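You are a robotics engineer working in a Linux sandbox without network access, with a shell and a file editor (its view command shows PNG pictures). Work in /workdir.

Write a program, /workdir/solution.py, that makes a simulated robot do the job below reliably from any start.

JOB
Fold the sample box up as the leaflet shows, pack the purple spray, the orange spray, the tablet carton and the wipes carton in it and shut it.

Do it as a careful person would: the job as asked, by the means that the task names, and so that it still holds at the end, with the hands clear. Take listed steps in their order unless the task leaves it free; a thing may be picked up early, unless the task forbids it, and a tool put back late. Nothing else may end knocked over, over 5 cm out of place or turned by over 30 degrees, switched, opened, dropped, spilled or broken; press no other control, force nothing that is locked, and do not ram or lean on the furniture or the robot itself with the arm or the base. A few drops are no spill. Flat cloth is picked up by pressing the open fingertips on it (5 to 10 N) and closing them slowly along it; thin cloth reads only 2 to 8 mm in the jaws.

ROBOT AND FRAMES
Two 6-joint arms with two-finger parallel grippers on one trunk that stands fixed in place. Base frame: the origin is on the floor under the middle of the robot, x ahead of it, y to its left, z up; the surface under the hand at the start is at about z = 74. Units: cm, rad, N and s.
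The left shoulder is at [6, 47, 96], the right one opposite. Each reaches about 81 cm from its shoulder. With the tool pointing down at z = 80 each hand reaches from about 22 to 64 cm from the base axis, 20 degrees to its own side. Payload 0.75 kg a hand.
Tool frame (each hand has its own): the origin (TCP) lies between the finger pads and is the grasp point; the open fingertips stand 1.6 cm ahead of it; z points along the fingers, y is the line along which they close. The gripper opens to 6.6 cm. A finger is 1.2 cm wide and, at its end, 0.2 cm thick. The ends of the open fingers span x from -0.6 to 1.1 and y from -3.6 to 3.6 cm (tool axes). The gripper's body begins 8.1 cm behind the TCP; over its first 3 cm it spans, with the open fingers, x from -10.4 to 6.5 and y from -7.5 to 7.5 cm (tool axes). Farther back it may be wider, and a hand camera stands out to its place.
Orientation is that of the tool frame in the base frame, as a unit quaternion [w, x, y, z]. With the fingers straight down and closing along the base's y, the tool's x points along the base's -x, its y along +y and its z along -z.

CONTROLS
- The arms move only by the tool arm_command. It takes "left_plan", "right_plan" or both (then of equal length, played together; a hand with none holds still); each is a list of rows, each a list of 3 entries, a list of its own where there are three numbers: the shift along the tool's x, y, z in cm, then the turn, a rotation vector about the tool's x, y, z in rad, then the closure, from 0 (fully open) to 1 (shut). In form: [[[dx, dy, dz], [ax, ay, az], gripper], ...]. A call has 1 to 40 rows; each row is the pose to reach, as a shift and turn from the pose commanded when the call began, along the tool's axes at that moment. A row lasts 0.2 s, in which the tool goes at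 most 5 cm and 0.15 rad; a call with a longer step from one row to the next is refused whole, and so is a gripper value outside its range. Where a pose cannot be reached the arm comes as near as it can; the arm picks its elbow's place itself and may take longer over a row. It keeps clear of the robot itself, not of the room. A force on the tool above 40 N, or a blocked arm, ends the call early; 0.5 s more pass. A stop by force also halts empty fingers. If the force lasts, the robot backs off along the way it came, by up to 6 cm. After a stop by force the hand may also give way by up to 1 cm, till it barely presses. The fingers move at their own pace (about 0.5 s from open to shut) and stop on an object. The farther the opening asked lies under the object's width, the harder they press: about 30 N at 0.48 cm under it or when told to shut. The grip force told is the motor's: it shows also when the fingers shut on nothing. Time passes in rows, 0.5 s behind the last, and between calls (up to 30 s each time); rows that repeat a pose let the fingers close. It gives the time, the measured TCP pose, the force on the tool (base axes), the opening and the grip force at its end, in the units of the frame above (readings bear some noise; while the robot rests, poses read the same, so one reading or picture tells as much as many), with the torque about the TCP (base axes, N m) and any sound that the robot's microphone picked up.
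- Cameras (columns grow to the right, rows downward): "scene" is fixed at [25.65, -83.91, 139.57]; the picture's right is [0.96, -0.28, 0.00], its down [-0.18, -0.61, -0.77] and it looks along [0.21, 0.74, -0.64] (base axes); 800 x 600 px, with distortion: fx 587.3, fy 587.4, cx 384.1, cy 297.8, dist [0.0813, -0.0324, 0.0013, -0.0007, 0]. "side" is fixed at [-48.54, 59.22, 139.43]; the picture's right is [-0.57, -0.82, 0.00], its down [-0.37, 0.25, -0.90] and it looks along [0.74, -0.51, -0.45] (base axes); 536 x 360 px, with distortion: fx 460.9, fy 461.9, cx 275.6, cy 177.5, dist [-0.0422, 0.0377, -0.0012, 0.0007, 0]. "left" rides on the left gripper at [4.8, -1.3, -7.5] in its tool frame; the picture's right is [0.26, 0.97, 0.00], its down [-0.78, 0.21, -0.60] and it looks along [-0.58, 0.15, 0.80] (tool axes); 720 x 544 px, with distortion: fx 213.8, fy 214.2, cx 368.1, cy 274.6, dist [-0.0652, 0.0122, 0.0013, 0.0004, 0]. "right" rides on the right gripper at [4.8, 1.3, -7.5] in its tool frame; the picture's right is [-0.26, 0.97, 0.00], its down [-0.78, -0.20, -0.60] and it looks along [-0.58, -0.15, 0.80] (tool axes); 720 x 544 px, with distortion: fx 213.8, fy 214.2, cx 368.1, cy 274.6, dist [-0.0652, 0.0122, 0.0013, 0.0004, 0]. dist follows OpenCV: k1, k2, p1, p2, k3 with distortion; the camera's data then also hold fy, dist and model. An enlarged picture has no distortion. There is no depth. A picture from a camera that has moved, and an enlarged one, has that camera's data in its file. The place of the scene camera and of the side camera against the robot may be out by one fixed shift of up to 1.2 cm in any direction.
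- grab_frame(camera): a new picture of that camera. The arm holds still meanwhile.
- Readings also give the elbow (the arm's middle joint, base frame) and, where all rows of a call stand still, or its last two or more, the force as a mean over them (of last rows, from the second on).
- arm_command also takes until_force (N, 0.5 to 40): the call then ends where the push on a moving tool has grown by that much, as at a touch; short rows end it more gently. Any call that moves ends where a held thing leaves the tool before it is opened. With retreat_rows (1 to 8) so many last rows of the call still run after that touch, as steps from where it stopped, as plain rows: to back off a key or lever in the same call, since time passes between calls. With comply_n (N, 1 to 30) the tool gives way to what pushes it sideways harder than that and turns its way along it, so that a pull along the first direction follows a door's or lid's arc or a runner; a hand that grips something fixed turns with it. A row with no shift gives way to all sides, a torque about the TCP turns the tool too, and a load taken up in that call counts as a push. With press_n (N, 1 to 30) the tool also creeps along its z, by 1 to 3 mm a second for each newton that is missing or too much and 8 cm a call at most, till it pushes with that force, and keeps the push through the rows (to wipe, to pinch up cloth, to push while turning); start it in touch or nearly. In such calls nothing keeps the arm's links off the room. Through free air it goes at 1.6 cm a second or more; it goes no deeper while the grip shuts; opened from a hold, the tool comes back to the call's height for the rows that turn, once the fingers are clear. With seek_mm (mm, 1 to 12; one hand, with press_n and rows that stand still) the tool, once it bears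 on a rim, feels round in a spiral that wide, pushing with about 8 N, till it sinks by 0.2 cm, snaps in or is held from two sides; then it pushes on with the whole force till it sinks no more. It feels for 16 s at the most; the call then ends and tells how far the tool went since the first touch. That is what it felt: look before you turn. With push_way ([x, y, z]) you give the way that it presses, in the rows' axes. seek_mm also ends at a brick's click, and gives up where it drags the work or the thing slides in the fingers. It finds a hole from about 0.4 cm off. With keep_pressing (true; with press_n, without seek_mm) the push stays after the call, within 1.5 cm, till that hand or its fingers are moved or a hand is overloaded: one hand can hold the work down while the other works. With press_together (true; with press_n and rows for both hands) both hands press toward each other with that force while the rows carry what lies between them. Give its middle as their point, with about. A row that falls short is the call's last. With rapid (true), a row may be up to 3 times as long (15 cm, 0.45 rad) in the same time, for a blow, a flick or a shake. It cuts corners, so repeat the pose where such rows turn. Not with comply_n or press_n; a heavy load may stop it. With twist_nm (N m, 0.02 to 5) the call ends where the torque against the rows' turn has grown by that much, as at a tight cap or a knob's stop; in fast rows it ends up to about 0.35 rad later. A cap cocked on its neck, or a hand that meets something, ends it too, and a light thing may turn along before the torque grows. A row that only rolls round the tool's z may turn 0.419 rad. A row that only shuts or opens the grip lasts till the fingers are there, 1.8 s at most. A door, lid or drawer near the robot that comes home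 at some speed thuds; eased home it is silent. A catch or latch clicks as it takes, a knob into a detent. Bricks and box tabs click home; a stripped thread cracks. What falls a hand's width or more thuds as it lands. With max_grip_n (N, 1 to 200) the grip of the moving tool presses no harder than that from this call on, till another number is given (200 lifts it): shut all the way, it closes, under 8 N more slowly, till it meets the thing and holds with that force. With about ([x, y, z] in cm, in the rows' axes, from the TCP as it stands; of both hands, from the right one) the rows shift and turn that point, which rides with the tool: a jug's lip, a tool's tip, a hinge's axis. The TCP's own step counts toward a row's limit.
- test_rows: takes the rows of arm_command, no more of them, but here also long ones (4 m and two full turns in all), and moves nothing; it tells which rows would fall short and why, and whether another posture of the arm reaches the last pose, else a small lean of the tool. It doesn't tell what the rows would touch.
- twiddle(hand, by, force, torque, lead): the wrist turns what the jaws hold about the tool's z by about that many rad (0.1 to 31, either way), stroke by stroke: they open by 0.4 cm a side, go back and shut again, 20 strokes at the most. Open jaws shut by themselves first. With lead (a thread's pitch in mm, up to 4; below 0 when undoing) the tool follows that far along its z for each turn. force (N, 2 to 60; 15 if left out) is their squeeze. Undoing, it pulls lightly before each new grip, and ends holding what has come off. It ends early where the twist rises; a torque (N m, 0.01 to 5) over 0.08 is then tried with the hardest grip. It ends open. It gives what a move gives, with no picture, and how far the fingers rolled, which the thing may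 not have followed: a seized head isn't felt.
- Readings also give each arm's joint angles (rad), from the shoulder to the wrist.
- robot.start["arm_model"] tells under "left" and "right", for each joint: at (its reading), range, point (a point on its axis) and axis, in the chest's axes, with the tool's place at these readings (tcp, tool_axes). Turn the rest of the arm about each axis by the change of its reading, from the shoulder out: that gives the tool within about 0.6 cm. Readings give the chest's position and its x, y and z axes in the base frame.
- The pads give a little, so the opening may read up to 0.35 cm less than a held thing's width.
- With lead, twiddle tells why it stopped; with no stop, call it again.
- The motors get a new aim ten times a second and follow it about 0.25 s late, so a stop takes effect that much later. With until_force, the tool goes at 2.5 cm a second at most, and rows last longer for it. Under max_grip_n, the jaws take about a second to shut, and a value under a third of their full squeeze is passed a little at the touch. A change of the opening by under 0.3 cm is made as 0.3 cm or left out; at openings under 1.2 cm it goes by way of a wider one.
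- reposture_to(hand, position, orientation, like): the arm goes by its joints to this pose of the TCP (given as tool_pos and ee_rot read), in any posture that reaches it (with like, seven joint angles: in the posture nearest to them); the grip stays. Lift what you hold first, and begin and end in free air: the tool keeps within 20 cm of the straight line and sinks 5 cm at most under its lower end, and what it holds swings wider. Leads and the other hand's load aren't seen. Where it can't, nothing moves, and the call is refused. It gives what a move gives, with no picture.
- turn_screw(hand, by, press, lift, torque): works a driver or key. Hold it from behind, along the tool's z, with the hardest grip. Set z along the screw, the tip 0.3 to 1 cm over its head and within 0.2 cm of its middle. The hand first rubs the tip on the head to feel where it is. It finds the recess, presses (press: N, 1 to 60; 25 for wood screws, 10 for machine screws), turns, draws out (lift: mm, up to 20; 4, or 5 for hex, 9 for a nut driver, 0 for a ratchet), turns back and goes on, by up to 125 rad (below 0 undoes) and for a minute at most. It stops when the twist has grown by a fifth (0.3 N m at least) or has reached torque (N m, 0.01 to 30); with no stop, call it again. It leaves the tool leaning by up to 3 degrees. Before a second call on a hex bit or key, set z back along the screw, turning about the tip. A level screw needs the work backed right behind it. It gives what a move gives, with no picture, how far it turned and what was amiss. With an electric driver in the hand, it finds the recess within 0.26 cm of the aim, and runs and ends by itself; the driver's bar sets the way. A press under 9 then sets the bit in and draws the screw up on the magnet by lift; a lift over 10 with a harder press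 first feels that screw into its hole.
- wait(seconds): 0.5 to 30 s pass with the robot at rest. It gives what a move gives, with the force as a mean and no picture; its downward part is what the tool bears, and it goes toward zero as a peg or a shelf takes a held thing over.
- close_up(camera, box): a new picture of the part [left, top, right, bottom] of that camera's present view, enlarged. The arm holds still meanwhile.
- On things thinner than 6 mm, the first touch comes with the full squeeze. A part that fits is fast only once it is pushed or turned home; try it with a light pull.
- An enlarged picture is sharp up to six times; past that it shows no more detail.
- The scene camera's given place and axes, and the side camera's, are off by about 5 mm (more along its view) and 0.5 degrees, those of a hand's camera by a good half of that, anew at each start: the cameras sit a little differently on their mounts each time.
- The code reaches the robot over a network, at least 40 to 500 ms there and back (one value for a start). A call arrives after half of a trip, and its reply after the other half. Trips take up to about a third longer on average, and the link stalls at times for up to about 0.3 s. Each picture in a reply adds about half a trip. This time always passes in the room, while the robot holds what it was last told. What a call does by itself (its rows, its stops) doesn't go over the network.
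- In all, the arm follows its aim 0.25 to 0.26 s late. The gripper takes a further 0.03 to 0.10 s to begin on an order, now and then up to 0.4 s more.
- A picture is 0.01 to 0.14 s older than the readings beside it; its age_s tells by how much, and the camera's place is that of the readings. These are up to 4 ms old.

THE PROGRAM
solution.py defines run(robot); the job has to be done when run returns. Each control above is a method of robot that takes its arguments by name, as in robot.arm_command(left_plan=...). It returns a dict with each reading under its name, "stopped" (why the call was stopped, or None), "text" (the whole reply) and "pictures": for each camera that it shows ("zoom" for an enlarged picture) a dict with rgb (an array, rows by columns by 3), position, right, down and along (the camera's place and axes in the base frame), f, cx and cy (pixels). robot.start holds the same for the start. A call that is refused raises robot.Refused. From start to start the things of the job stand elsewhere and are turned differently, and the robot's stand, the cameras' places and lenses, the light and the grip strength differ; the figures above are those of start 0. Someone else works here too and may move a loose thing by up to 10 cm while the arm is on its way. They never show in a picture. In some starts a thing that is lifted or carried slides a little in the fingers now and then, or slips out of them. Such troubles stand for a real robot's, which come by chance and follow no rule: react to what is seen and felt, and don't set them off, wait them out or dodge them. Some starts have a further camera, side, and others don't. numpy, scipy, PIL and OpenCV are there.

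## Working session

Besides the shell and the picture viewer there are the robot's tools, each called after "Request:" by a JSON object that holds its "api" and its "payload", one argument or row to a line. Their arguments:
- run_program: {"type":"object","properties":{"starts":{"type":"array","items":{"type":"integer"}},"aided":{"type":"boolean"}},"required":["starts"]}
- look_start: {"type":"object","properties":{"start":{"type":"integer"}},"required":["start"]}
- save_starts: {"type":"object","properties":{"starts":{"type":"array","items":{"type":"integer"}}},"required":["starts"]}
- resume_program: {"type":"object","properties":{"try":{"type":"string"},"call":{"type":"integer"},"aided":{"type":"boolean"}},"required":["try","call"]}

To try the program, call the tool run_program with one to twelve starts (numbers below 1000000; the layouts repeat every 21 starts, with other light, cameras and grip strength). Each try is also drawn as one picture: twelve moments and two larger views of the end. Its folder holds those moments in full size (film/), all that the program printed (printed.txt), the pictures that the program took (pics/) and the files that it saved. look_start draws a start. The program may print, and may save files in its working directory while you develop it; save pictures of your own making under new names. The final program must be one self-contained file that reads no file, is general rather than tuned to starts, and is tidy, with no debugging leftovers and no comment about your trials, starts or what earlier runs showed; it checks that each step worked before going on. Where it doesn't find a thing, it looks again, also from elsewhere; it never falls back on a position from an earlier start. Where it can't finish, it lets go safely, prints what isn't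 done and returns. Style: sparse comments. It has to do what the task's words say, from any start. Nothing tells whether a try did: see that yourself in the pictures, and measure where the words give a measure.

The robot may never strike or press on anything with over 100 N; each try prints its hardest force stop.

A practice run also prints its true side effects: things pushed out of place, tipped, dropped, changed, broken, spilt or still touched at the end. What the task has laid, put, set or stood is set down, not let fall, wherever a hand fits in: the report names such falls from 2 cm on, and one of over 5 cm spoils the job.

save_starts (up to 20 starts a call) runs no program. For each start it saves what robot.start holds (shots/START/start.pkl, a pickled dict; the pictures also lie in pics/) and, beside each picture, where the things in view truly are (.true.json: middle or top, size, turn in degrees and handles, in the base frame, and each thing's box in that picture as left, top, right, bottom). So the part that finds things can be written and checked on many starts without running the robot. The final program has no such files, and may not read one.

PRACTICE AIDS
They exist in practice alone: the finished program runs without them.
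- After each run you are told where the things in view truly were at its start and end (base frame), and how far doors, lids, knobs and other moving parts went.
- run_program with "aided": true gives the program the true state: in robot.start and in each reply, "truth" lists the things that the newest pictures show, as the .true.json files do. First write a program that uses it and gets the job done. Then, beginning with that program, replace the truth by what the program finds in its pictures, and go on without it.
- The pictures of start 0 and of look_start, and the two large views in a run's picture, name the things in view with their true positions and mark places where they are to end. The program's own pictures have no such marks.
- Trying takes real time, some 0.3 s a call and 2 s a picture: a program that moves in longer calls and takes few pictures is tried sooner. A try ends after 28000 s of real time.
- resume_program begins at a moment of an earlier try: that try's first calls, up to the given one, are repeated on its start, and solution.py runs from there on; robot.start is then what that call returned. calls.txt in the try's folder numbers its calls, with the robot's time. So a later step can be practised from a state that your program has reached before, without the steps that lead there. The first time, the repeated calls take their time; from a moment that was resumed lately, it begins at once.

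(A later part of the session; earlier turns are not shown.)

Request:
{"api": "run_program", "payload": {
  "starts": [29,31,33,35,36,38,39,40],
  "aided": true
}}

```text
start 29: the program ran to its end; ended at 1773 s after 1551 calls; force stops 1, the hardest at 40 N; side effects: none; picture: runs/099_start29/film.png
truly, at the start (base frame, cm): sample box middle [44.4, -7.2, 74.1], turned 161.0 degrees; purple spray middle [40.3, 26.4, 76.1], turned -87.0 degrees; sample box inside top [44.3, -7.4, 74.3], turned 161.0 degrees; orange spray middle [40.6, 20.0, 76.1], turned -87.0 degrees; tablet carton middle [56.6, 18.7, 75.1], turned -26.0 degrees; wipes carton middle [66.6, 26.8, 75.0], turned -105.0 degrees; sample box right side middle [32.9, -3.4, 74.1], turned to 0.0 degrees (shut 90.0, open 0.0); sample box right back ear middle [29.6, -13.4, 74.1], turned to 0.0 degrees (shut 90.0, open 0.0); sample box back wall middle [41.0, -17.3, 74.1], turned to -0.0 degrees (shut 90.0, open 0.0); sample box right front ear middle [36.4, 6.8, 74.1], turned to -0.0 degrees (shut 90.0, open 0.0); sample box front wall middle [47.7, 2.8, 74.1], turned to -0.0 degrees (shut 90.0, open 0.0); sample box wall top middle [48.6, 5.4, 74.1], turned to -0.0 degrees (shut 90.0, open 0.0); sample box right lid wing middle [27.2, -23.6, 74.1], turned to 0.0 degrees (shut 90.0, open 0.0); sample box inner wall middle [49.5, 7.9, 74.1], turned to -0.0 degrees (shut 90.0, open 0.0); sample box lid middle [37.8, -26.8, 74.1], turned to 0.0 degrees (shut 90.0, open 0.0); sample box left side middle [55.8, -11.1, 74.1], turned to 0.0 degrees (shut 90.0, open 0.0)
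truly, at the end (base frame, cm): sample box middle [38.4, 2.2, 74.1], turned 179.0 degrees; tablet carton middle [34.7, 4.5, 75.4], turned 89.0 degrees; wipes carton middle [42.0, 5.3, 75.3], turned 179.0 degrees; bottle rest middle [40.5, 23.3, 74.6], turned -88.0 degrees; sample box wall top middle [38.5, 10.1, 79.0], turned to 80.2 degrees (shut 90.0, open 0.0); sample box front wall middle [38.5, 10.4, 76.6], turned to 89.5 degrees (shut 90.0, open 0.0); sample box inner wall middle [38.5, 9.7, 76.7], turned to 98.9 degrees (shut 90.0, open 0.0); sample box lid flap middle [38.5, 9.3, 76.6], turned to 85.9 degrees (shut 90.0, open 0.0); sample box right back ear middle [31.4, -5.5, 76.5], turned to 89.4 degrees (shut 90.0, open 0.0); sample box back wall middle [38.3, -6.0, 76.6], turned to 87.4 degrees (shut 90.0, open 0.0); sample box right side middle [28.8, 2.4, 76.6], turned to 90.0 degrees (shut 90.0, open 0.0); sample box right lid wing middle [29.1, 1.9, 76.9], turned to 87.8 degrees (shut 90.0, open 0.0); sample box lid middle [38.4, 1.5, 78.8], turned to 93.8 degrees (shut 90.0, open 0.0); folded teal t-shirt middle [52.6, -62.0, 76.9], turned -89.0 degrees; folded teal t-shirt middle [52.2, -61.8, 74.9], turned -91.0 degrees; sample box left side middle [48.1, 2.1, 76.6], turned to 89.6 degrees (shut 90.0, open 0.0)
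truly, parts that move: sample box right side turns from 90 (shut) to 0 (open) degrees: 0 at the start, 0 to 161.3 on the way, 90 at the end; sample box right back ear turns from 90 (shut) to 0 (open) degrees: 0 at the start, -78.9 to 169.8 on the way, 89.4 at the end; sample box back wall turns from 90 (shut) to 0 (open) degrees: -0 at the start, -0.3 to 90.5 on the way, 87.4 at the end; sample box right front ear turns from 90 (shut) to 0 (open) degrees: -0 at the start, -78.9 to 169 on the way, 89.6 at the end; sample box front wall turns from 90 (shut) to 0 (open) degrees: -0 at the start, -0 to 90.6 on the way, 89.5 at the end; sample box wall top turns from 90 (shut) to 0 (open) degrees: -0 at the start, -0 to 97.5 on the way, 80.2 at the end; sample box right lid wing turns from 90 (shut) to 0 (open) degrees: 0 at the start, 0 to 162 on the way, 87.8 at the end; sample box inner wall turns from 90 (shut) to 0 (open) degrees: -0 at the start, -0 to 110.4 on the way, 98.9 at the end
the box is folded, packed and shut

start 31: the program ran to its end; ended at 1853 s after 1532 calls; force stops 0; side effects: none; picture: runs/099_start31/film.png
truly, at the start (base frame, cm): sample box middle [43.9, -9.7, 74.1], turned -155.0 degrees; purple spray middle [37.1, 20.3, 76.1], turned -131.0 degrees; sample box inside top [43.9, -9.8, 74.3], turned -155.0 degrees; orange spray middle [32.9, 15.5, 76.1], turned -131.0 degrees; tablet carton middle [48.7, 20.0, 75.1], turned -77.0 degrees; wipes carton middle [62.6, 18.3, 75.0], turned -163.0 degrees; sample box right side middle [33.0, -14.8, 74.1], turned to 0.0 degrees (shut 90.0, open 0.0); sample box right front ear middle [28.4, -5.1, 74.1], turned to -0.0 degrees (shut 90.0, open 0.0); bottle rest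 middle [34.9, 18.0, 74.6], turned -131.0 degrees; sample box front wall middle [39.3, -0.1, 74.1], turned to -0.0 degrees (shut 90.0, open 0.0); sample box wall top middle [38.1, 2.4, 74.1], turned to -0.0 degrees (shut 90.0, open 0.0); sample box inner wall middle [37.0, 4.8, 74.1], turned to 0.0 degrees (shut 90.0, open 0.0); sample box right back ear middle [37.5, -24.3, 74.1], turned to 0.0 degrees (shut 90.0, open 0.0); sample box back wall middle [48.4, -19.2, 74.1], turned to -0.0 degrees (shut 90.0, open 0.0); sample box left front ear middle [50.1, 5.2, 74.1], turned to -0.0 degrees (shut 90.0, open 0.0); sample box left side middle [54.8, -4.5, 74.1], turned to 0.0 degrees (shut 90.0, open 0.0)
truly, at the end (base frame, cm): sample box middle [34.1, -2.3, 74.1], turned 168.0 degrees; purple spray middle [32.7, -8.0, 75.9], turned 78.0 degrees; orange spray middle [33.2, -4.5, 75.8], turned -102.0 degrees; tablet carton middle [31.1, 0.6, 75.4], turned -102.0 degrees; wipes carton middle [38.2, -1.1, 75.3], turned 78.0 degrees; bottle rest middle [35.4, 18.0, 74.6], turned -132.0 degrees; sample box back wall middle [32.3, -10.4, 76.6], turned to 87.9 degrees (shut 90.0, open 0.0); sample box right back ear middle [25.6, -8.5, 76.6], turned to 89.4 degrees (shut 90.0, open 0.0); sample box right front ear middle [29.1, 6.8, 76.6], turned to 89.6 degrees (shut 90.0, open 0.0); sample box wall top middle [35.7, 5.4, 79.0], turned to 82.8 degrees (shut 90.0, open 0.0); sample box front wall middle [35.8, 5.7, 76.6], turned to 89.4 degrees (shut 90.0, open 0.0); sample box inner wall middle [35.6, 5.0, 76.7], turned to 96.3 degrees (shut 90.0, open 0.0); sample box lid middle [33.9, -3.0, 78.8], turned to 93.2 degrees (shut 90.0, open 0.0); sample box lid flap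 middle [35.5, 4.6, 76.7], turned to 86.6 degrees (shut 90.0, open 0.0); sample box right lid wing middle [25.0, -0.8, 76.9], turned to 92.1 degrees (shut 90.0, open 0.0); sample box left lid wing middle [43.0, -4.6, 76.9], turned to 89.8 degrees (shut 90.0, open 0.0)
truly, parts that move: sample box right side turns from 90 (shut) to 0 (open) degrees: 0 at the start, 0 to 161.3 on the way, 89.4 at the end; sample box right front ear turns from 90 (shut) to 0 (open) degrees: -0 at the start, -78.9 to 167.6 on the way, 89.6 at the end; sample box front wall turns from 90 (shut) to 0 (open) degrees: -0 at the start, -0 to 90.6 on the way, 89.4 at the end; sample box wall top turns from 90 (shut) to 0 (open) degrees: -0 at the start, -0 to 97.6 on the way, 82.8 at the end; sample box inner wall turns from 90 (shut) to 0 (open) degrees: 0 at the start, 0 to 109.5 on the way, 96.3 at the end; sample box right back ear turns from 90 (shut) to 0 (open) degrees: 0 at the start, -78.8 to 172 on the way, 89.4 at the end; sample box back wall turns from 90 (shut) to 0 (open) degrees: -0 at the start, -0.6 to 90.5 on the way, 87.9 at the end; sample box left front ear turns from 90 (shut) to 0 (open) degrees: -0 at the start, -78.9 to 172 on the way, 89.6 at the end
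the box is folded, packed and shut

start 33: the program ran to its end; ended at 1567 s after 1506 calls; force stops 0; side effects: none; picture: runs/099_start33/film.png
truly, at the start (base frame, cm): sample box middle [43.3, -13.0, 74.1], turned -166.0 degrees; purple spray middle [35.7, 20.6, 76.1], turned -85.0 degrees; sample box inside top [43.4, -13.2, 74.3], turned -166.0 degrees; orange spray middle [36.2, 14.2, 76.1], turned -85.0 degrees; tablet carton middle [55.4, 9.3, 75.1], turned 5.0 degrees; wipes carton middle [59.6, 18.5, 75.0], turned -99.0 degrees; bottle rest middle [35.9, 17.4, 74.6], turned -85.0 degrees; sample box right side middle [31.6, -15.9, 74.1], turned to 0.0 degrees (shut 90.0, open 0.0); sample box right front ear middle [29.1, -5.4, 74.1], turned to -0.0 degrees (shut 90.0, open 0.0); sample box front wall middle [40.8, -2.7, 74.1], turned to -0.0 degrees (shut 90.0, open 0.0); sample box wall top middle [40.2, -0.1, 74.1], turned to -0.0 degrees (shut 90.0, open 0.0); sample box right back ear middle [34.1, -26.1, 74.1], turned to 0.0 degrees (shut 90.0, open 0.0); sample box inner wall middle [39.5, 2.5, 74.1], turned to 0.0 degrees (shut 90.0, open 0.0); sample box back wall middle [45.8, -23.3, 74.1], turned to -0.0 degrees (shut 90.0, open 0.0); sample box left side middle [55.0, -10.2, 74.1], turned to 0.0 degrees (shut 90.0, open 0.0); sample box left front ear middle [52.5, 0.3, 74.1], turned to -0.0 degrees (shut 90.0, open 0.0)
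truly, at the end (base frame, cm): sample box middle [32.6, -0.6, 74.1], turned 168.0 degrees; tablet carton middle [36.7, 0.7, 75.4], turned -102.0 degrees; wipes carton middle [29.6, 2.6, 75.3], turned 168.0 degrees; bottle rest middle [36.1, 17.6, 74.6], turned -86.0 degrees; sample box right front ear middle [27.7, 8.5, 76.6], turned to 89.6 degrees (shut 90.0, open 0.0); sample box back wall middle [30.9, -8.7, 76.6], turned to 87.4 degrees (shut 90.0, open 0.0); sample box wall top middle [34.2, 7.1, 79.0], turned to 88.2 degrees (shut 90.0, open 0.0); sample box left back ear middle [37.8, -9.7, 76.6], turned to 89.4 degrees (shut 90.0, open 0.0); sample box right back ear middle [24.2, -6.8, 76.5], turned to 89.4 degrees (shut 90.0, open 0.0); sample box front wall middle [34.3, 7.4, 76.6], turned to 89.5 degrees (shut 90.0, open 0.0); sample box inner wall middle [34.2, 6.8, 76.6], turned to 92.2 degrees (shut 90.0, open 0.0); sample box lid flap middle [34.1, 6.3, 76.6], turned to 84.4 degrees (shut 90.0, open 0.0); sample box lid middle [32.5, -1.3, 78.8], turned to 93.9 degrees (shut 90.0, open 0.0); sample box right side middle [23.2, 1.4, 76.6], turned to 90.0 degrees (shut 90.0, open 0.0); sample box right lid wing middle [23.5, 0.9, 76.9], turned to 87.8 degrees (shut 90.0, open 0.0); sample box left lid wing middle [41.5, -2.9, 76.9], turned to 90.1 degrees (shut 90.0, open 0.0)
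truly, parts that move: sample box right side turns from 90 (shut) to 0 (open) degrees: 0 at the start, 0 to 160.9 on the way, 90 at the end; sample box right front ear turns from 90 (shut) to 0 (open) degrees: -0 at the start, -78.1 to 171.7 on the way, 89.6 at the end; sample box front wall turns from 90 (shut) to 0 (open) degrees: -0 at the start, -4.5 to 90.6 on the way, 89.5 at the end; sample box wall top turns from 90 (shut) to 0 (open) degrees: -0 at the start, -0.3 to 97.6 on the way, 88.2 at the end; sample box right back ear turns from 90 (shut) to 0 (open) degrees: 0 at the start, -78 to 172 on the way, 89.4 at the end; sample box inner wall turns from 90 (shut) to 0 (open) degrees: 0 at the start, 0 to 110.7 on the way, 92.2 at the end; sample box back wall turns from 90 (shut) to 0 (open) degrees: -0 at the start, -0.4 to 90.5 on the way, 87.4 at the end; sample box left side turns from 90 (shut) to 0 (open) degrees: 0 at the start, 0 to 161.5 on the way, 89.4 at the end
the box is folded, packed and shut

start 35: the program ran to its end; ended at 1574 s after 1381 calls; force stops 0; side effects: none; picture: runs/099_start35/film.png
truly, at the start (base frame, cm): sample box middle [41.8, -18.5, 74.1], turned 169.0 degrees; purple spray middle [37.3, 20.3, 76.1], turned -114.0 degrees; sample box inside top [41.7, -18.7, 74.3], turned 169.0 degrees; orange spray middle [34.7, 14.5, 76.1], turned -114.0 degrees; tablet carton middle [51.3, 12.2, 75.1], turned 44.0 degrees; wipes carton middle [63.4, 20.3, 75.0], turned -109.0 degrees; sample box right side middle [29.9, -16.3, 74.1], turned to 0.0 degrees (shut 90.0, open 0.0); sample box right front ear middle [31.9, -5.8, 74.1], turned to -0.0 degrees (shut 90.0, open 0.0); sample box right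 back ear middle [28.0, -26.7, 74.1], turned to 0.0 degrees (shut 90.0, open 0.0); sample box front wall middle [43.7, -8.1, 74.1], turned to -0.0 degrees (shut 90.0, open 0.0); sample box wall top middle [44.2, -5.4, 74.1], turned to -0.0 degrees (shut 90.0, open 0.0); bottle rest middle [35.9, 17.4, 74.6], turned -114.0 degrees; sample box back wall middle [39.8, -28.9, 74.1], turned to -0.0 degrees (shut 90.0, open 0.0); sample box inner wall middle [44.7, -2.8, 74.1], turned to 0.0 degrees (shut 90.0, open 0.0); sample box left side middle [53.6, -20.7, 74.1], turned to 0.0 degrees (shut 90.0, open 0.0); sample box right lid wing middle [27.1, -37.1, 74.1], turned to 0.0 degrees (shut 90.0, open 0.0)
truly, at the end (base frame, cm): sample box middle [31.8, -1.9, 74.1], turned 169.0 degrees; purple spray middle [30.5, -7.3, 75.9], turned -101.0 degrees; sample box inside top [31.7, -2.0, 74.3], turned 169.0 degrees; orange spray middle [31.6, -3.8, 75.9], turned 81.0 degrees; tablet carton middle [28.4, 1.1, 75.4], turned 80.0 degrees; wipes carton middle [35.9, 0.3, 75.3], turned 170.0 degrees; bottle rest middle [36.1, 17.3, 74.6], turned -114.0 degrees; sample box back wall middle [30.2, -10.0, 76.6], turned to 87.4 degrees (shut 90.0, open 0.0); sample box left back ear middle [37.1, -10.9, 76.6], turned to 89.4 degrees (shut 90.0, open 0.0); sample box right back ear middle [23.4, -8.3, 76.6], turned to 89.4 degrees (shut 90.0, open 0.0); sample box wall top middle [33.2, 5.8, 79.0], turned to 86.4 degrees (shut 90.0, open 0.0); sample box front wall middle [33.3, 6.2, 76.6], turned to 89.4 degrees (shut 90.0, open 0.0); sample box inner wall middle [33.2, 5.5, 76.6], turned to 92.8 degrees (shut 90.0, open 0.0); sample box lid flap middle [33.1, 5.0, 76.6],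 turned to 85.8 degrees (shut 90.0, open 0.0); sample box lid middle [31.6, -2.6, 78.8], turned to 93.9 degrees (shut 90.0, open 0.0); sample box left lid wing middle [40.8, -4.1, 76.9], turned to 88.0 degrees (shut 90.0, open 0.0)
truly, parts that move: sample box right side turns from 90 (shut) to 0 (open) degrees: 0 at the start, 0 to 161.2 on the way, 89.5 at the end; sample box right front ear turns from 90 (shut) to 0 (open) degrees: -0 at the start, -78.9 to 164 on the way, 89.6 at the end; sample box right back ear turns from 90 (shut) to 0 (open) degrees: 0 at the start, -78.9 to 172 on the way, 89.4 at the end; sample box front wall turns from 90 (shut) to 0 (open) degrees: -0 at the start, -3.9 to 90.5 on the way, 89.4 at the end; sample box wall top turns from 90 (shut) to 0 (open) degrees: -0 at the start, -0.1 to 97.8 on the way, 86.4 at the end; sample box back wall turns from 90 (shut) to 0 (open) degrees: -0 at the start, -0.5 to 90.5 on the way, 87.4 at the end; sample box inner wall turns from 90 (shut) to 0 (open) degrees: 0 at the start, 0 to 111.3 on the way, 92.8 at the end; sample box left side turns from 90 (shut) to 0 (open) degrees: 0 at the start, 0 to 161.8 on the way, 89.8 at the end
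the box is folded, packed and shut

start 36: the program ran to its end; ended at 2042 s after 1659 calls; force stops 2, the hardest at 40 N; side effects: none; picture: runs/099_start36/film.png
truly, at the start (base frame, cm): sample box middle [35.9, -3.9, 74.1], turned 152.0 degrees; purple spray middle [28.4, 19.5, 76.1], turned 67.0 degrees; sample box inside top [35.8, -4.1, 74.3], turned 152.0 degrees; orange spray middle [30.9, 25.3, 76.1], turned 67.0 degrees; tablet carton middle [44.0, 26.9, 75.1], turned -106.0 degrees; wipes carton middle [55.6, 18.9, 75.0], turned 148.0 degrees; sample box front wall middle [40.8, 5.4, 74.1], turned to -0.0 degrees (shut 90.0, open 0.0); sample box right side middle [25.2, 1.7, 74.1], turned to 0.0 degrees (shut 90.0, open 0.0); sample box back wall middle [30.9, -13.3, 74.1], turned to -0.0 degrees (shut 90.0, open 0.0); sample box wall top middle [42.1, 7.9, 74.1], turned to -0.0 degrees (shut 90.0, open 0.0); sample box left side middle [46.5, -9.6, 74.1], turned to 0.0 degrees (shut 90.0, open 0.0); sample box right front ear middle [30.2, 11.2, 74.1], turned to -0.0 degrees (shut 90.0, open 0.0); sample box inner wall middle [43.4, 10.2, 74.1], turned to -0.0 degrees (shut 90.0, open 0.0); sample box right back ear middle [20.3, -7.6, 74.1], turned to 0.0 degrees (shut 90.0, open 0.0); sample box left front ear middle [51.5, -0.1, 74.1], turned to -0.0 degrees (shut 90.0, open 0.0); sample box left back ear middle [41.6, -18.8, 74.1], turned to 0.0 degrees (shut 90.0, open 0.0)
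truly, at the end (base frame, cm): sample box middle [32.6, 2.5, 74.1], turned -156.0 degrees; purple spray middle [36.3, -2.2, 75.9], turned -63.0 degrees; sample box inside top [32.7, 2.3, 74.3], turned -156.0 degrees; orange spray middle [35.2, 1.7, 75.8], turned 111.0 degrees; tablet carton middle [28.3, 3.3, 75.4], turned -67.0 degrees; wipes carton middle [35.1, 6.5, 75.3], turned 112.0 degrees; bottle rest middle [29.8, 23.7, 74.6], turned 66.0 degrees; sample box right lid wing middle [32.7, -20.3, 76.9], turned to 89.6 degrees (shut 90.0, open 0.0); sample box lid flap middle [44.7, -24.4, 77.1], turned to 48.7 degrees (shut 90.0, open 0.0); sample box wall top middle [29.4, 9.7, 79.0], turned to 86.5 degrees (shut 90.0, open 0.0); sample box left front ear middle [35.6, 12.4, 76.6], turned to 89.6 degrees (shut 90.0, open 0.0); sample box lid middle [41.0, -16.3, 75.1], turned to -2.6 degrees (shut 90.0, open 0.0); sample box front wall middle [29.3, 10.0, 76.6], turned to 89.4 degrees (shut 90.0, open 0.0); sample box inner wall middle [29.6, 9.3, 76.6], turned to 92.7 degrees (shut 90.0, open 0.0); sample box right back ear middle [29.6, -7.5, 76.5], turned to 88.7 degrees (shut 90.0, open 0.0); sample box right front ear middle [23.3, 6.9, 76.5], turned to 89.6 degrees (shut 90.0, open 0.0)
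truly, parts that move: sample box front wall turns from 90 (shut) to 0 (open) degrees: -0 at the start, -2.2 to 90.6 on the way, 89.4 at the end; sample box right side turns from 90 (shut) to 0 (open) degrees: 0 at the start, 0 to 161.6 on the way, 91 at the end; sample box back wall turns from 90 (shut) to 0 (open) degrees: -0 at the start, -0.3 to 25.5 on the way, 5.9 at the end; sample box wall top turns from 90 (shut) to 0 (open) degrees: -0 at the start, -0 to 97.4 on the way, 86.5 at the end; sample box left side turns from 90 (shut) to 0 (open) degrees: 0 at the start, 0 to 161.8 on the way, 89.7 at the end; sample box right front ear turns from 90 (shut) to 0 (open) degrees: -0 at the start, -78.9 to 168.6 on the way, 89.6 at the end; sample box inner wall turns from 90 (shut) to 0 (open) degrees: -0 at the start, -0 to 111.2 on the way, 92.7 at the end; sample box right back ear turns from 90 (shut) to 0 (open) degrees: 0 at the start, -78.9 to 169 on the way, 88.7 at the end
the box cannot be made out; not done: shutting it

start 38: the program ran to its end; ended at 1746 s after 1449 calls; force stops 1, the hardest at 40 N; side effects: none; picture: runs/099_start38/film.png
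truly, at the start (base frame, cm): sample box middle [39.9, -8.4, 74.1], turned 154.0 degrees; purple spray middle [42.1, 19.0, 76.1], turned -166.0 degrees; sample box inside top [39.8, -8.6, 74.3], turned 154.0 degrees; orange spray middle [35.9, 17.4, 76.1], turned -166.0 degrees; tablet carton middle [52.0, 14.8, 75.1], turned 7.0 degrees; wipes carton middle [63.8, 11.3, 75.0], turned 54.0 degrees; sample box back wall middle [35.3, -18.0, 74.1], turned to -0.0 degrees (shut 90.0, open 0.0); bottle rest middle [39.0, 18.3, 74.6], turned -166.0 degrees; sample box left back ear middle [46.2, -23.1, 74.1], turned to 0.0 degrees (shut 90.0, open 0.0); sample box left side middle [50.8, -13.7, 74.1], turned to 0.0 degrees (shut 90.0, open 0.0); sample box lid middle [30.9, -27.0, 74.1], turned to -0.0 degrees (shut 90.0, open 0.0); sample box right back ear middle [24.5, -12.7, 74.1], turned to 0.0 degrees (shut 90.0, open 0.0); sample box right side middle [29.0, -3.2, 74.1], turned to 0.0 degrees (shut 90.0, open 0.0); sample box right front ear middle [33.7, 6.5, 74.1], turned to -0.0 degrees (shut 90.0, open 0.0); sample box left lid wing middle [40.8, -32.1, 74.1], turned to 0.0 degrees (shut 90.0, open 0.0); sample box front wall middle [44.5, 1.1, 74.1], turned to -0.0 degrees (shut 90.0, open 0.0)
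truly, at the end (base frame, cm): sample box middle [32.2, -2.5, 74.1], turned 168.0 degrees; purple spray middle [30.9, -8.2, 75.9], turned -104.0 degrees; sample box inside top [32.1, -2.7, 74.3], turned 168.0 degrees; orange spray middle [33.6, -4.5, 75.9], turned 78.0 degrees; tablet carton middle [29.2, 1.7, 75.4], turned -102.0 degrees; wipes carton middle [36.4, -0.8, 75.3], turned -12.0 degrees; bottle rest middle [38.9, 19.3, 74.6], turned -172.0 degrees; sample box back wall middle [30.5, -10.6, 76.6], turned to 87.4 degrees (shut 90.0, open 0.0); sample box left back ear middle [37.4, -11.6, 76.5], turned to 89.4 degrees (shut 90.0, open 0.0); sample box right back ear middle [23.7, -8.8, 76.6], turned to 89.4 degrees (shut 90.0, open 0.0); sample box wall top middle [33.8, 5.2, 79.0], turned to 86.2 degrees (shut 90.0, open 0.0); sample box front wall middle [33.9, 5.5, 76.6], turned to 89.4 degrees (shut 90.0, open 0.0); sample box inner wall middle [33.7, 4.8, 76.6], turned to 93.0 degrees (shut 90.0, open 0.0); sample box lid middle [32.0, -3.2, 78.8], turned to 93.8 degrees (shut 90.0, open 0.0); sample box lid flap middle [33.6, 4.3, 76.6], turned to 85.8 degrees (shut 90.0, open 0.0); sample box left lid wing middle [41.2, -4.9, 76.9], turned to 87.8 degrees (shut 90.0, open 0.0)
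truly, parts that move: sample box back wall turns from 90 (shut) to 0 (open) degrees: -0 at the start, -0.2 to 90.5 on the way, 87.4 at the end; sample box left back ear turns from 90 (shut) to 0 (open) degrees: 0 at the start, -78.7 to 164.5 on the way, 89.4 at the end; sample box left side turns from 90 (shut) to 0 (open) degrees: 0 at the start, 0 to 161.1 on the way, 90 at the end; sample box lid turns from 90 (shut) to 0 (open) degrees: -0 at the start, -1 to 93.9 on the way, 93.8 at the end; sample box right back ear turns from 90 (shut) to 0 (open) degrees: 0 at the start, -78.8 to 172 on the way, 89.4 at the end; sample box right side turns from 90 (shut) to 0 (open) degrees: 0 at the start, 0 to 161.1 on the way, 89.5 at the end; sample box right front ear turns from 90 (shut) to 0 (open) degrees: -0 at the start, -78.9 to 171.8 on the way, 89.6 at the end; sample box left lid wing turns from 90 (shut) to 0 (open) degrees: 0 at the start, 0 to 161.9 on the way, 87.8 at the end
the box is folded, packed and shut

start 39: the program ran to its end; ended at 1817 s after 1686 calls; force stops 2, the hardest at 40 N; side effects: none; picture: runs/099_start39/film.png
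truly, at the start (base frame, cm): sample box middle [45.5, -5.3, 74.1], turned -169.0 degrees; purple spray middle [29.4, 26.4, 76.1], turned -77.0 degrees; sample box inside top [45.6, -5.5, 74.3], turned -169.0 degrees; orange spray middle [30.8, 20.2, 76.1], turned -77.0 degrees; tablet carton middle [41.7, 27.5, 75.1], turned -73.0 degrees; wipes carton middle [49.8, 25.7, 75.0], turned 24.0 degrees; sample box right side middle [33.7, -7.6, 74.1], turned to 0.0 degrees (shut 90.0, open 0.0); sample box right front ear middle [31.6, 2.9, 74.1], turned to -0.0 degrees (shut 90.0, open 0.0); sample box front wall middle [43.5, 5.1, 74.1], turned to -0.0 degrees (shut 90.0, open 0.0); sample box right back ear middle [35.7, -18.0, 74.1], turned to 0.0 degrees (shut 90.0, open 0.0); sample box wall top middle [43.0, 7.7, 74.1], turned to -0.0 degrees (shut 90.0, open 0.0); sample box back wall middle [47.5, -15.7, 74.1], turned to -0.0 degrees (shut 90.0, open 0.0); sample box inner wall middle [42.5, 10.4, 74.1], turned to 0.0 degrees (shut 90.0, open 0.0); sample box left side middle [57.4, -3.0, 74.1], turned to 0.0 degrees (shut 90.0, open 0.0); sample box left front ear middle [55.3, 7.5, 74.1], turned to -0.0 degrees (shut 90.0, open 0.0); sample box right lid wing middle [38.7, -28.0, 74.1], turned to 0.0 degrees (shut 90.0, open 0.0)
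truly, at the end (base frame, cm): sample box middle [34.4, 3.3, 74.1], turned -168.0 degrees; purple spray middle [35.4, -2.0, 75.8], turned 101.0 degrees; sample box inside top [34.4, 3.2, 74.3], turned -168.0 degrees; orange spray middle [34.5, 0.9, 75.8], turned -79.0 degrees; tablet carton middle [30.2, 4.8, 75.4], turned 103.0 degrees; wipes carton middle [37.5, 6.1, 75.3], turned 102.0 degrees; bottle rest middle [30.0, 24.0, 74.6], turned -78.0 degrees; sample box wall top middle [32.7, 11.0, 79.0], turned to 89.2 degrees (shut 90.0, open 0.0); sample box front wall middle [32.6, 11.3, 76.6], turned to 89.4 degrees (shut 90.0, open 0.0); sample box inner wall middle [32.8, 10.6, 76.6], turned to 89.9 degrees (shut 90.0, open 0.0); sample box right front ear middle [26.1, 9.5, 76.6], turned to 89.6 degrees (shut 90.0, open 0.0); sample box lid flap middle [32.9, 10.2, 76.6], turned to 85.7 degrees (shut 90.0, open 0.0); folded teal t-shirt middle [42.6, -62.0, 76.9], turned -89.0 degrees; sample box right back ear middle [29.2, -5.8, 76.6], turned to 89.4 degrees (shut 90.0, open 0.0); folded teal t-shirt middle [42.2, -61.8, 74.9], turned -91.0 degrees; sample box lid middle [34.5, 2.6, 78.7], turned to 94.0 degrees (shut 90.0, open 0.0)
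truly, parts that move: sample box right side turns from 90 (shut) to 0 (open) degrees: 0 at the start, 0 to 159.4 on the way, 89.5 at the end; sample box right front ear turns from 90 (shut) to 0 (open) degrees: -0 at the start, -72.5 to 172 on the way, 89.6 at the end; sample box front wall turns from 90 (shut) to 0 (open) degrees: -0 at the start, -1.4 to 90.6 on the way, 89.4 at the end; sample box right back ear turns from 90 (shut) to 0 (open) degrees: 0 at the start, -72.4 to 172 on the way, 89.4 at the end; sample box wall top turns from 90 (shut) to 0 (open) degrees: -0 at the start, -0 to 97.6 on the way, 89.2 at the end; sample box back wall turns from 90 (shut) to 0 (open) degrees: -0 at the start, -0.3 to 90.5 on the way, 87.5 at the end; sample box inner wall turns from 90 (shut) to 0 (open) degrees: 0 at the start, 0 to 110.6 on the way, 89.9 at the end; sample box left side turns from 90 (shut) to 0 (open) degrees: 0 at the start, 0 to 161.7 on the way, 90.1 at the end
the box is folded, packed and shut

start 40: the program ran to its end; ended at 1944 s after 1484 calls; force stops 0; side effects: none; picture: runs/099_start40/film.png
truly, at the start (base frame, cm): sample box middle [35.3, -6.8, 74.1], turned -149.0 degrees; purple spray middle [33.6, 24.0, 76.1], turned 180.0 degrees; sample box inside top [35.4, -6.9, 74.3], turned -149.0 degrees; orange spray middle [27.2, 24.0, 76.1], turned 180.0 degrees; tablet carton middle [59.2, 17.9, 75.1], turned 53.0 degrees; wipes carton middle [46.8, 19.6, 75.0], turned 164.0 degrees; bottle rest middle [30.4, 24.1, 74.6], turned 180.0 degrees; sample box front wall middle [29.9, 2.3, 74.1], turned to -0.0 degrees (shut 90.0, open 0.0); sample box right side middle [24.9, -12.9, 74.1], turned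 to 0.0 degrees (shut 90.0, open 0.0); sample box right front ear middle [19.4, -3.7, 74.1], turned to -0.0 degrees (shut 90.0, open 0.0); sample box wall top middle [28.5, 4.7, 74.1], turned to -0.0 degrees (shut 90.0, open 0.0); sample box inner wall middle [27.1, 7.0, 74.1], turned to 0.0 degrees (shut 90.0, open 0.0); sample box left front ear middle [40.2, 8.6, 74.1], turned to -0.0 degrees (shut 90.0, open 0.0); sample box back wall middle [40.7, -15.9, 74.1], turned to -0.0 degrees (shut 90.0, open 0.0); sample box right back ear middle [30.3, -22.0, 74.1], turned to 0.0 degrees (shut 90.0, open 0.0); sample box left side middle [45.7, -0.6, 74.1], turned to 0.0 degrees (shut 90.0, open 0.0)
truly, at the end (base frame, cm): sample box middle [37.0, 2.7, 74.1], turned 179.0 degrees; tablet carton middle [41.0, 5.6, 75.4], turned 0.0 degrees; wipes carton middle [33.6, 5.4, 75.3], turned -91.0 degrees; bottle rest middle [29.9, 24.0, 74.6], turned -179.0 degrees; sample box right front ear middle [30.5, 10.7, 76.5], turned to 89.6 degrees (shut 90.0, open 0.0); sample box wall top middle [37.2, 10.6, 79.0], turned to 81.9 degrees (shut 90.0, open 0.0); sample box front wall middle [37.2, 10.9, 76.6], turned to 89.5 degrees (shut 90.0, open 0.0); sample box inner wall middle [37.2, 10.2, 76.7], turned to 97.2 degrees (shut 90.0, open 0.0); sample box lid flap middle [37.2, 9.7, 76.7], turned to 86.0 degrees (shut 90.0, open 0.0); folded teal t-shirt middle [42.7, -62.0, 76.9], turned -89.0 degrees; folded teal t-shirt middle [42.2, -61.8, 74.9], turned -91.0 degrees; sample box back wall middle [36.8, -5.5, 76.6], turned to 87.5 degrees (shut 90.0, open 0.0); sample box right side middle [27.4, 3.0, 76.6], turned to 90.6 degrees (shut 90.0, open 0.0); sample box right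 lid wing middle [27.8, 2.5, 76.9], turned to 88.0 degrees (shut 90.0, open 0.0); sample box lid middle [37.0, 2.0, 78.8], turned to 93.7 degrees (shut 90.0, open 0.0); sample box left lid wing middle [46.1, 2.1, 76.9], turned to 94.8 degrees (shut 90.0, open 0.0)
truly, parts that move: sample box front wall turns from 90 (shut) to 0 (open) degrees: -0 at the start, -2.7 to 90.7 on the way, 89.5 at the end; sample box right side turns from 90 (shut) to 0 (open) degrees: 0 at the start, 0 to 161.9 on the way, 90.6 at the end; sample box right front ear turns from 90 (shut) to 0 (open) degrees: -0 at the start, -78.9 to 172 on the way, 89.6 at the end; sample box wall top turns from 90 (shut) to 0 (open) degrees: -0 at the start, -0 to 97.3 on the way, 81.9 at the end; sample box inner wall turns from 90 (shut) to 0 (open) degrees: 0 at the start, 0 to 110.8 on the way, 97.2 at the end; sample box left front ear turns from 90 (shut) to 0 (open) degrees: -0 at the start, -78.9 to 172 on the way, 89.6 at the end; sample box back wall turns from 90 (shut) to 0 (open) degrees: -0 at the start, -0.4 to 90.5 on the way, 87.5 at the end; sample box right back ear turns from 90 (shut) to 0 (open) degrees: 0 at the start, -78.9 to 170.4 on the way, 89.8 at the end
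the box is folded, packed and shut
```

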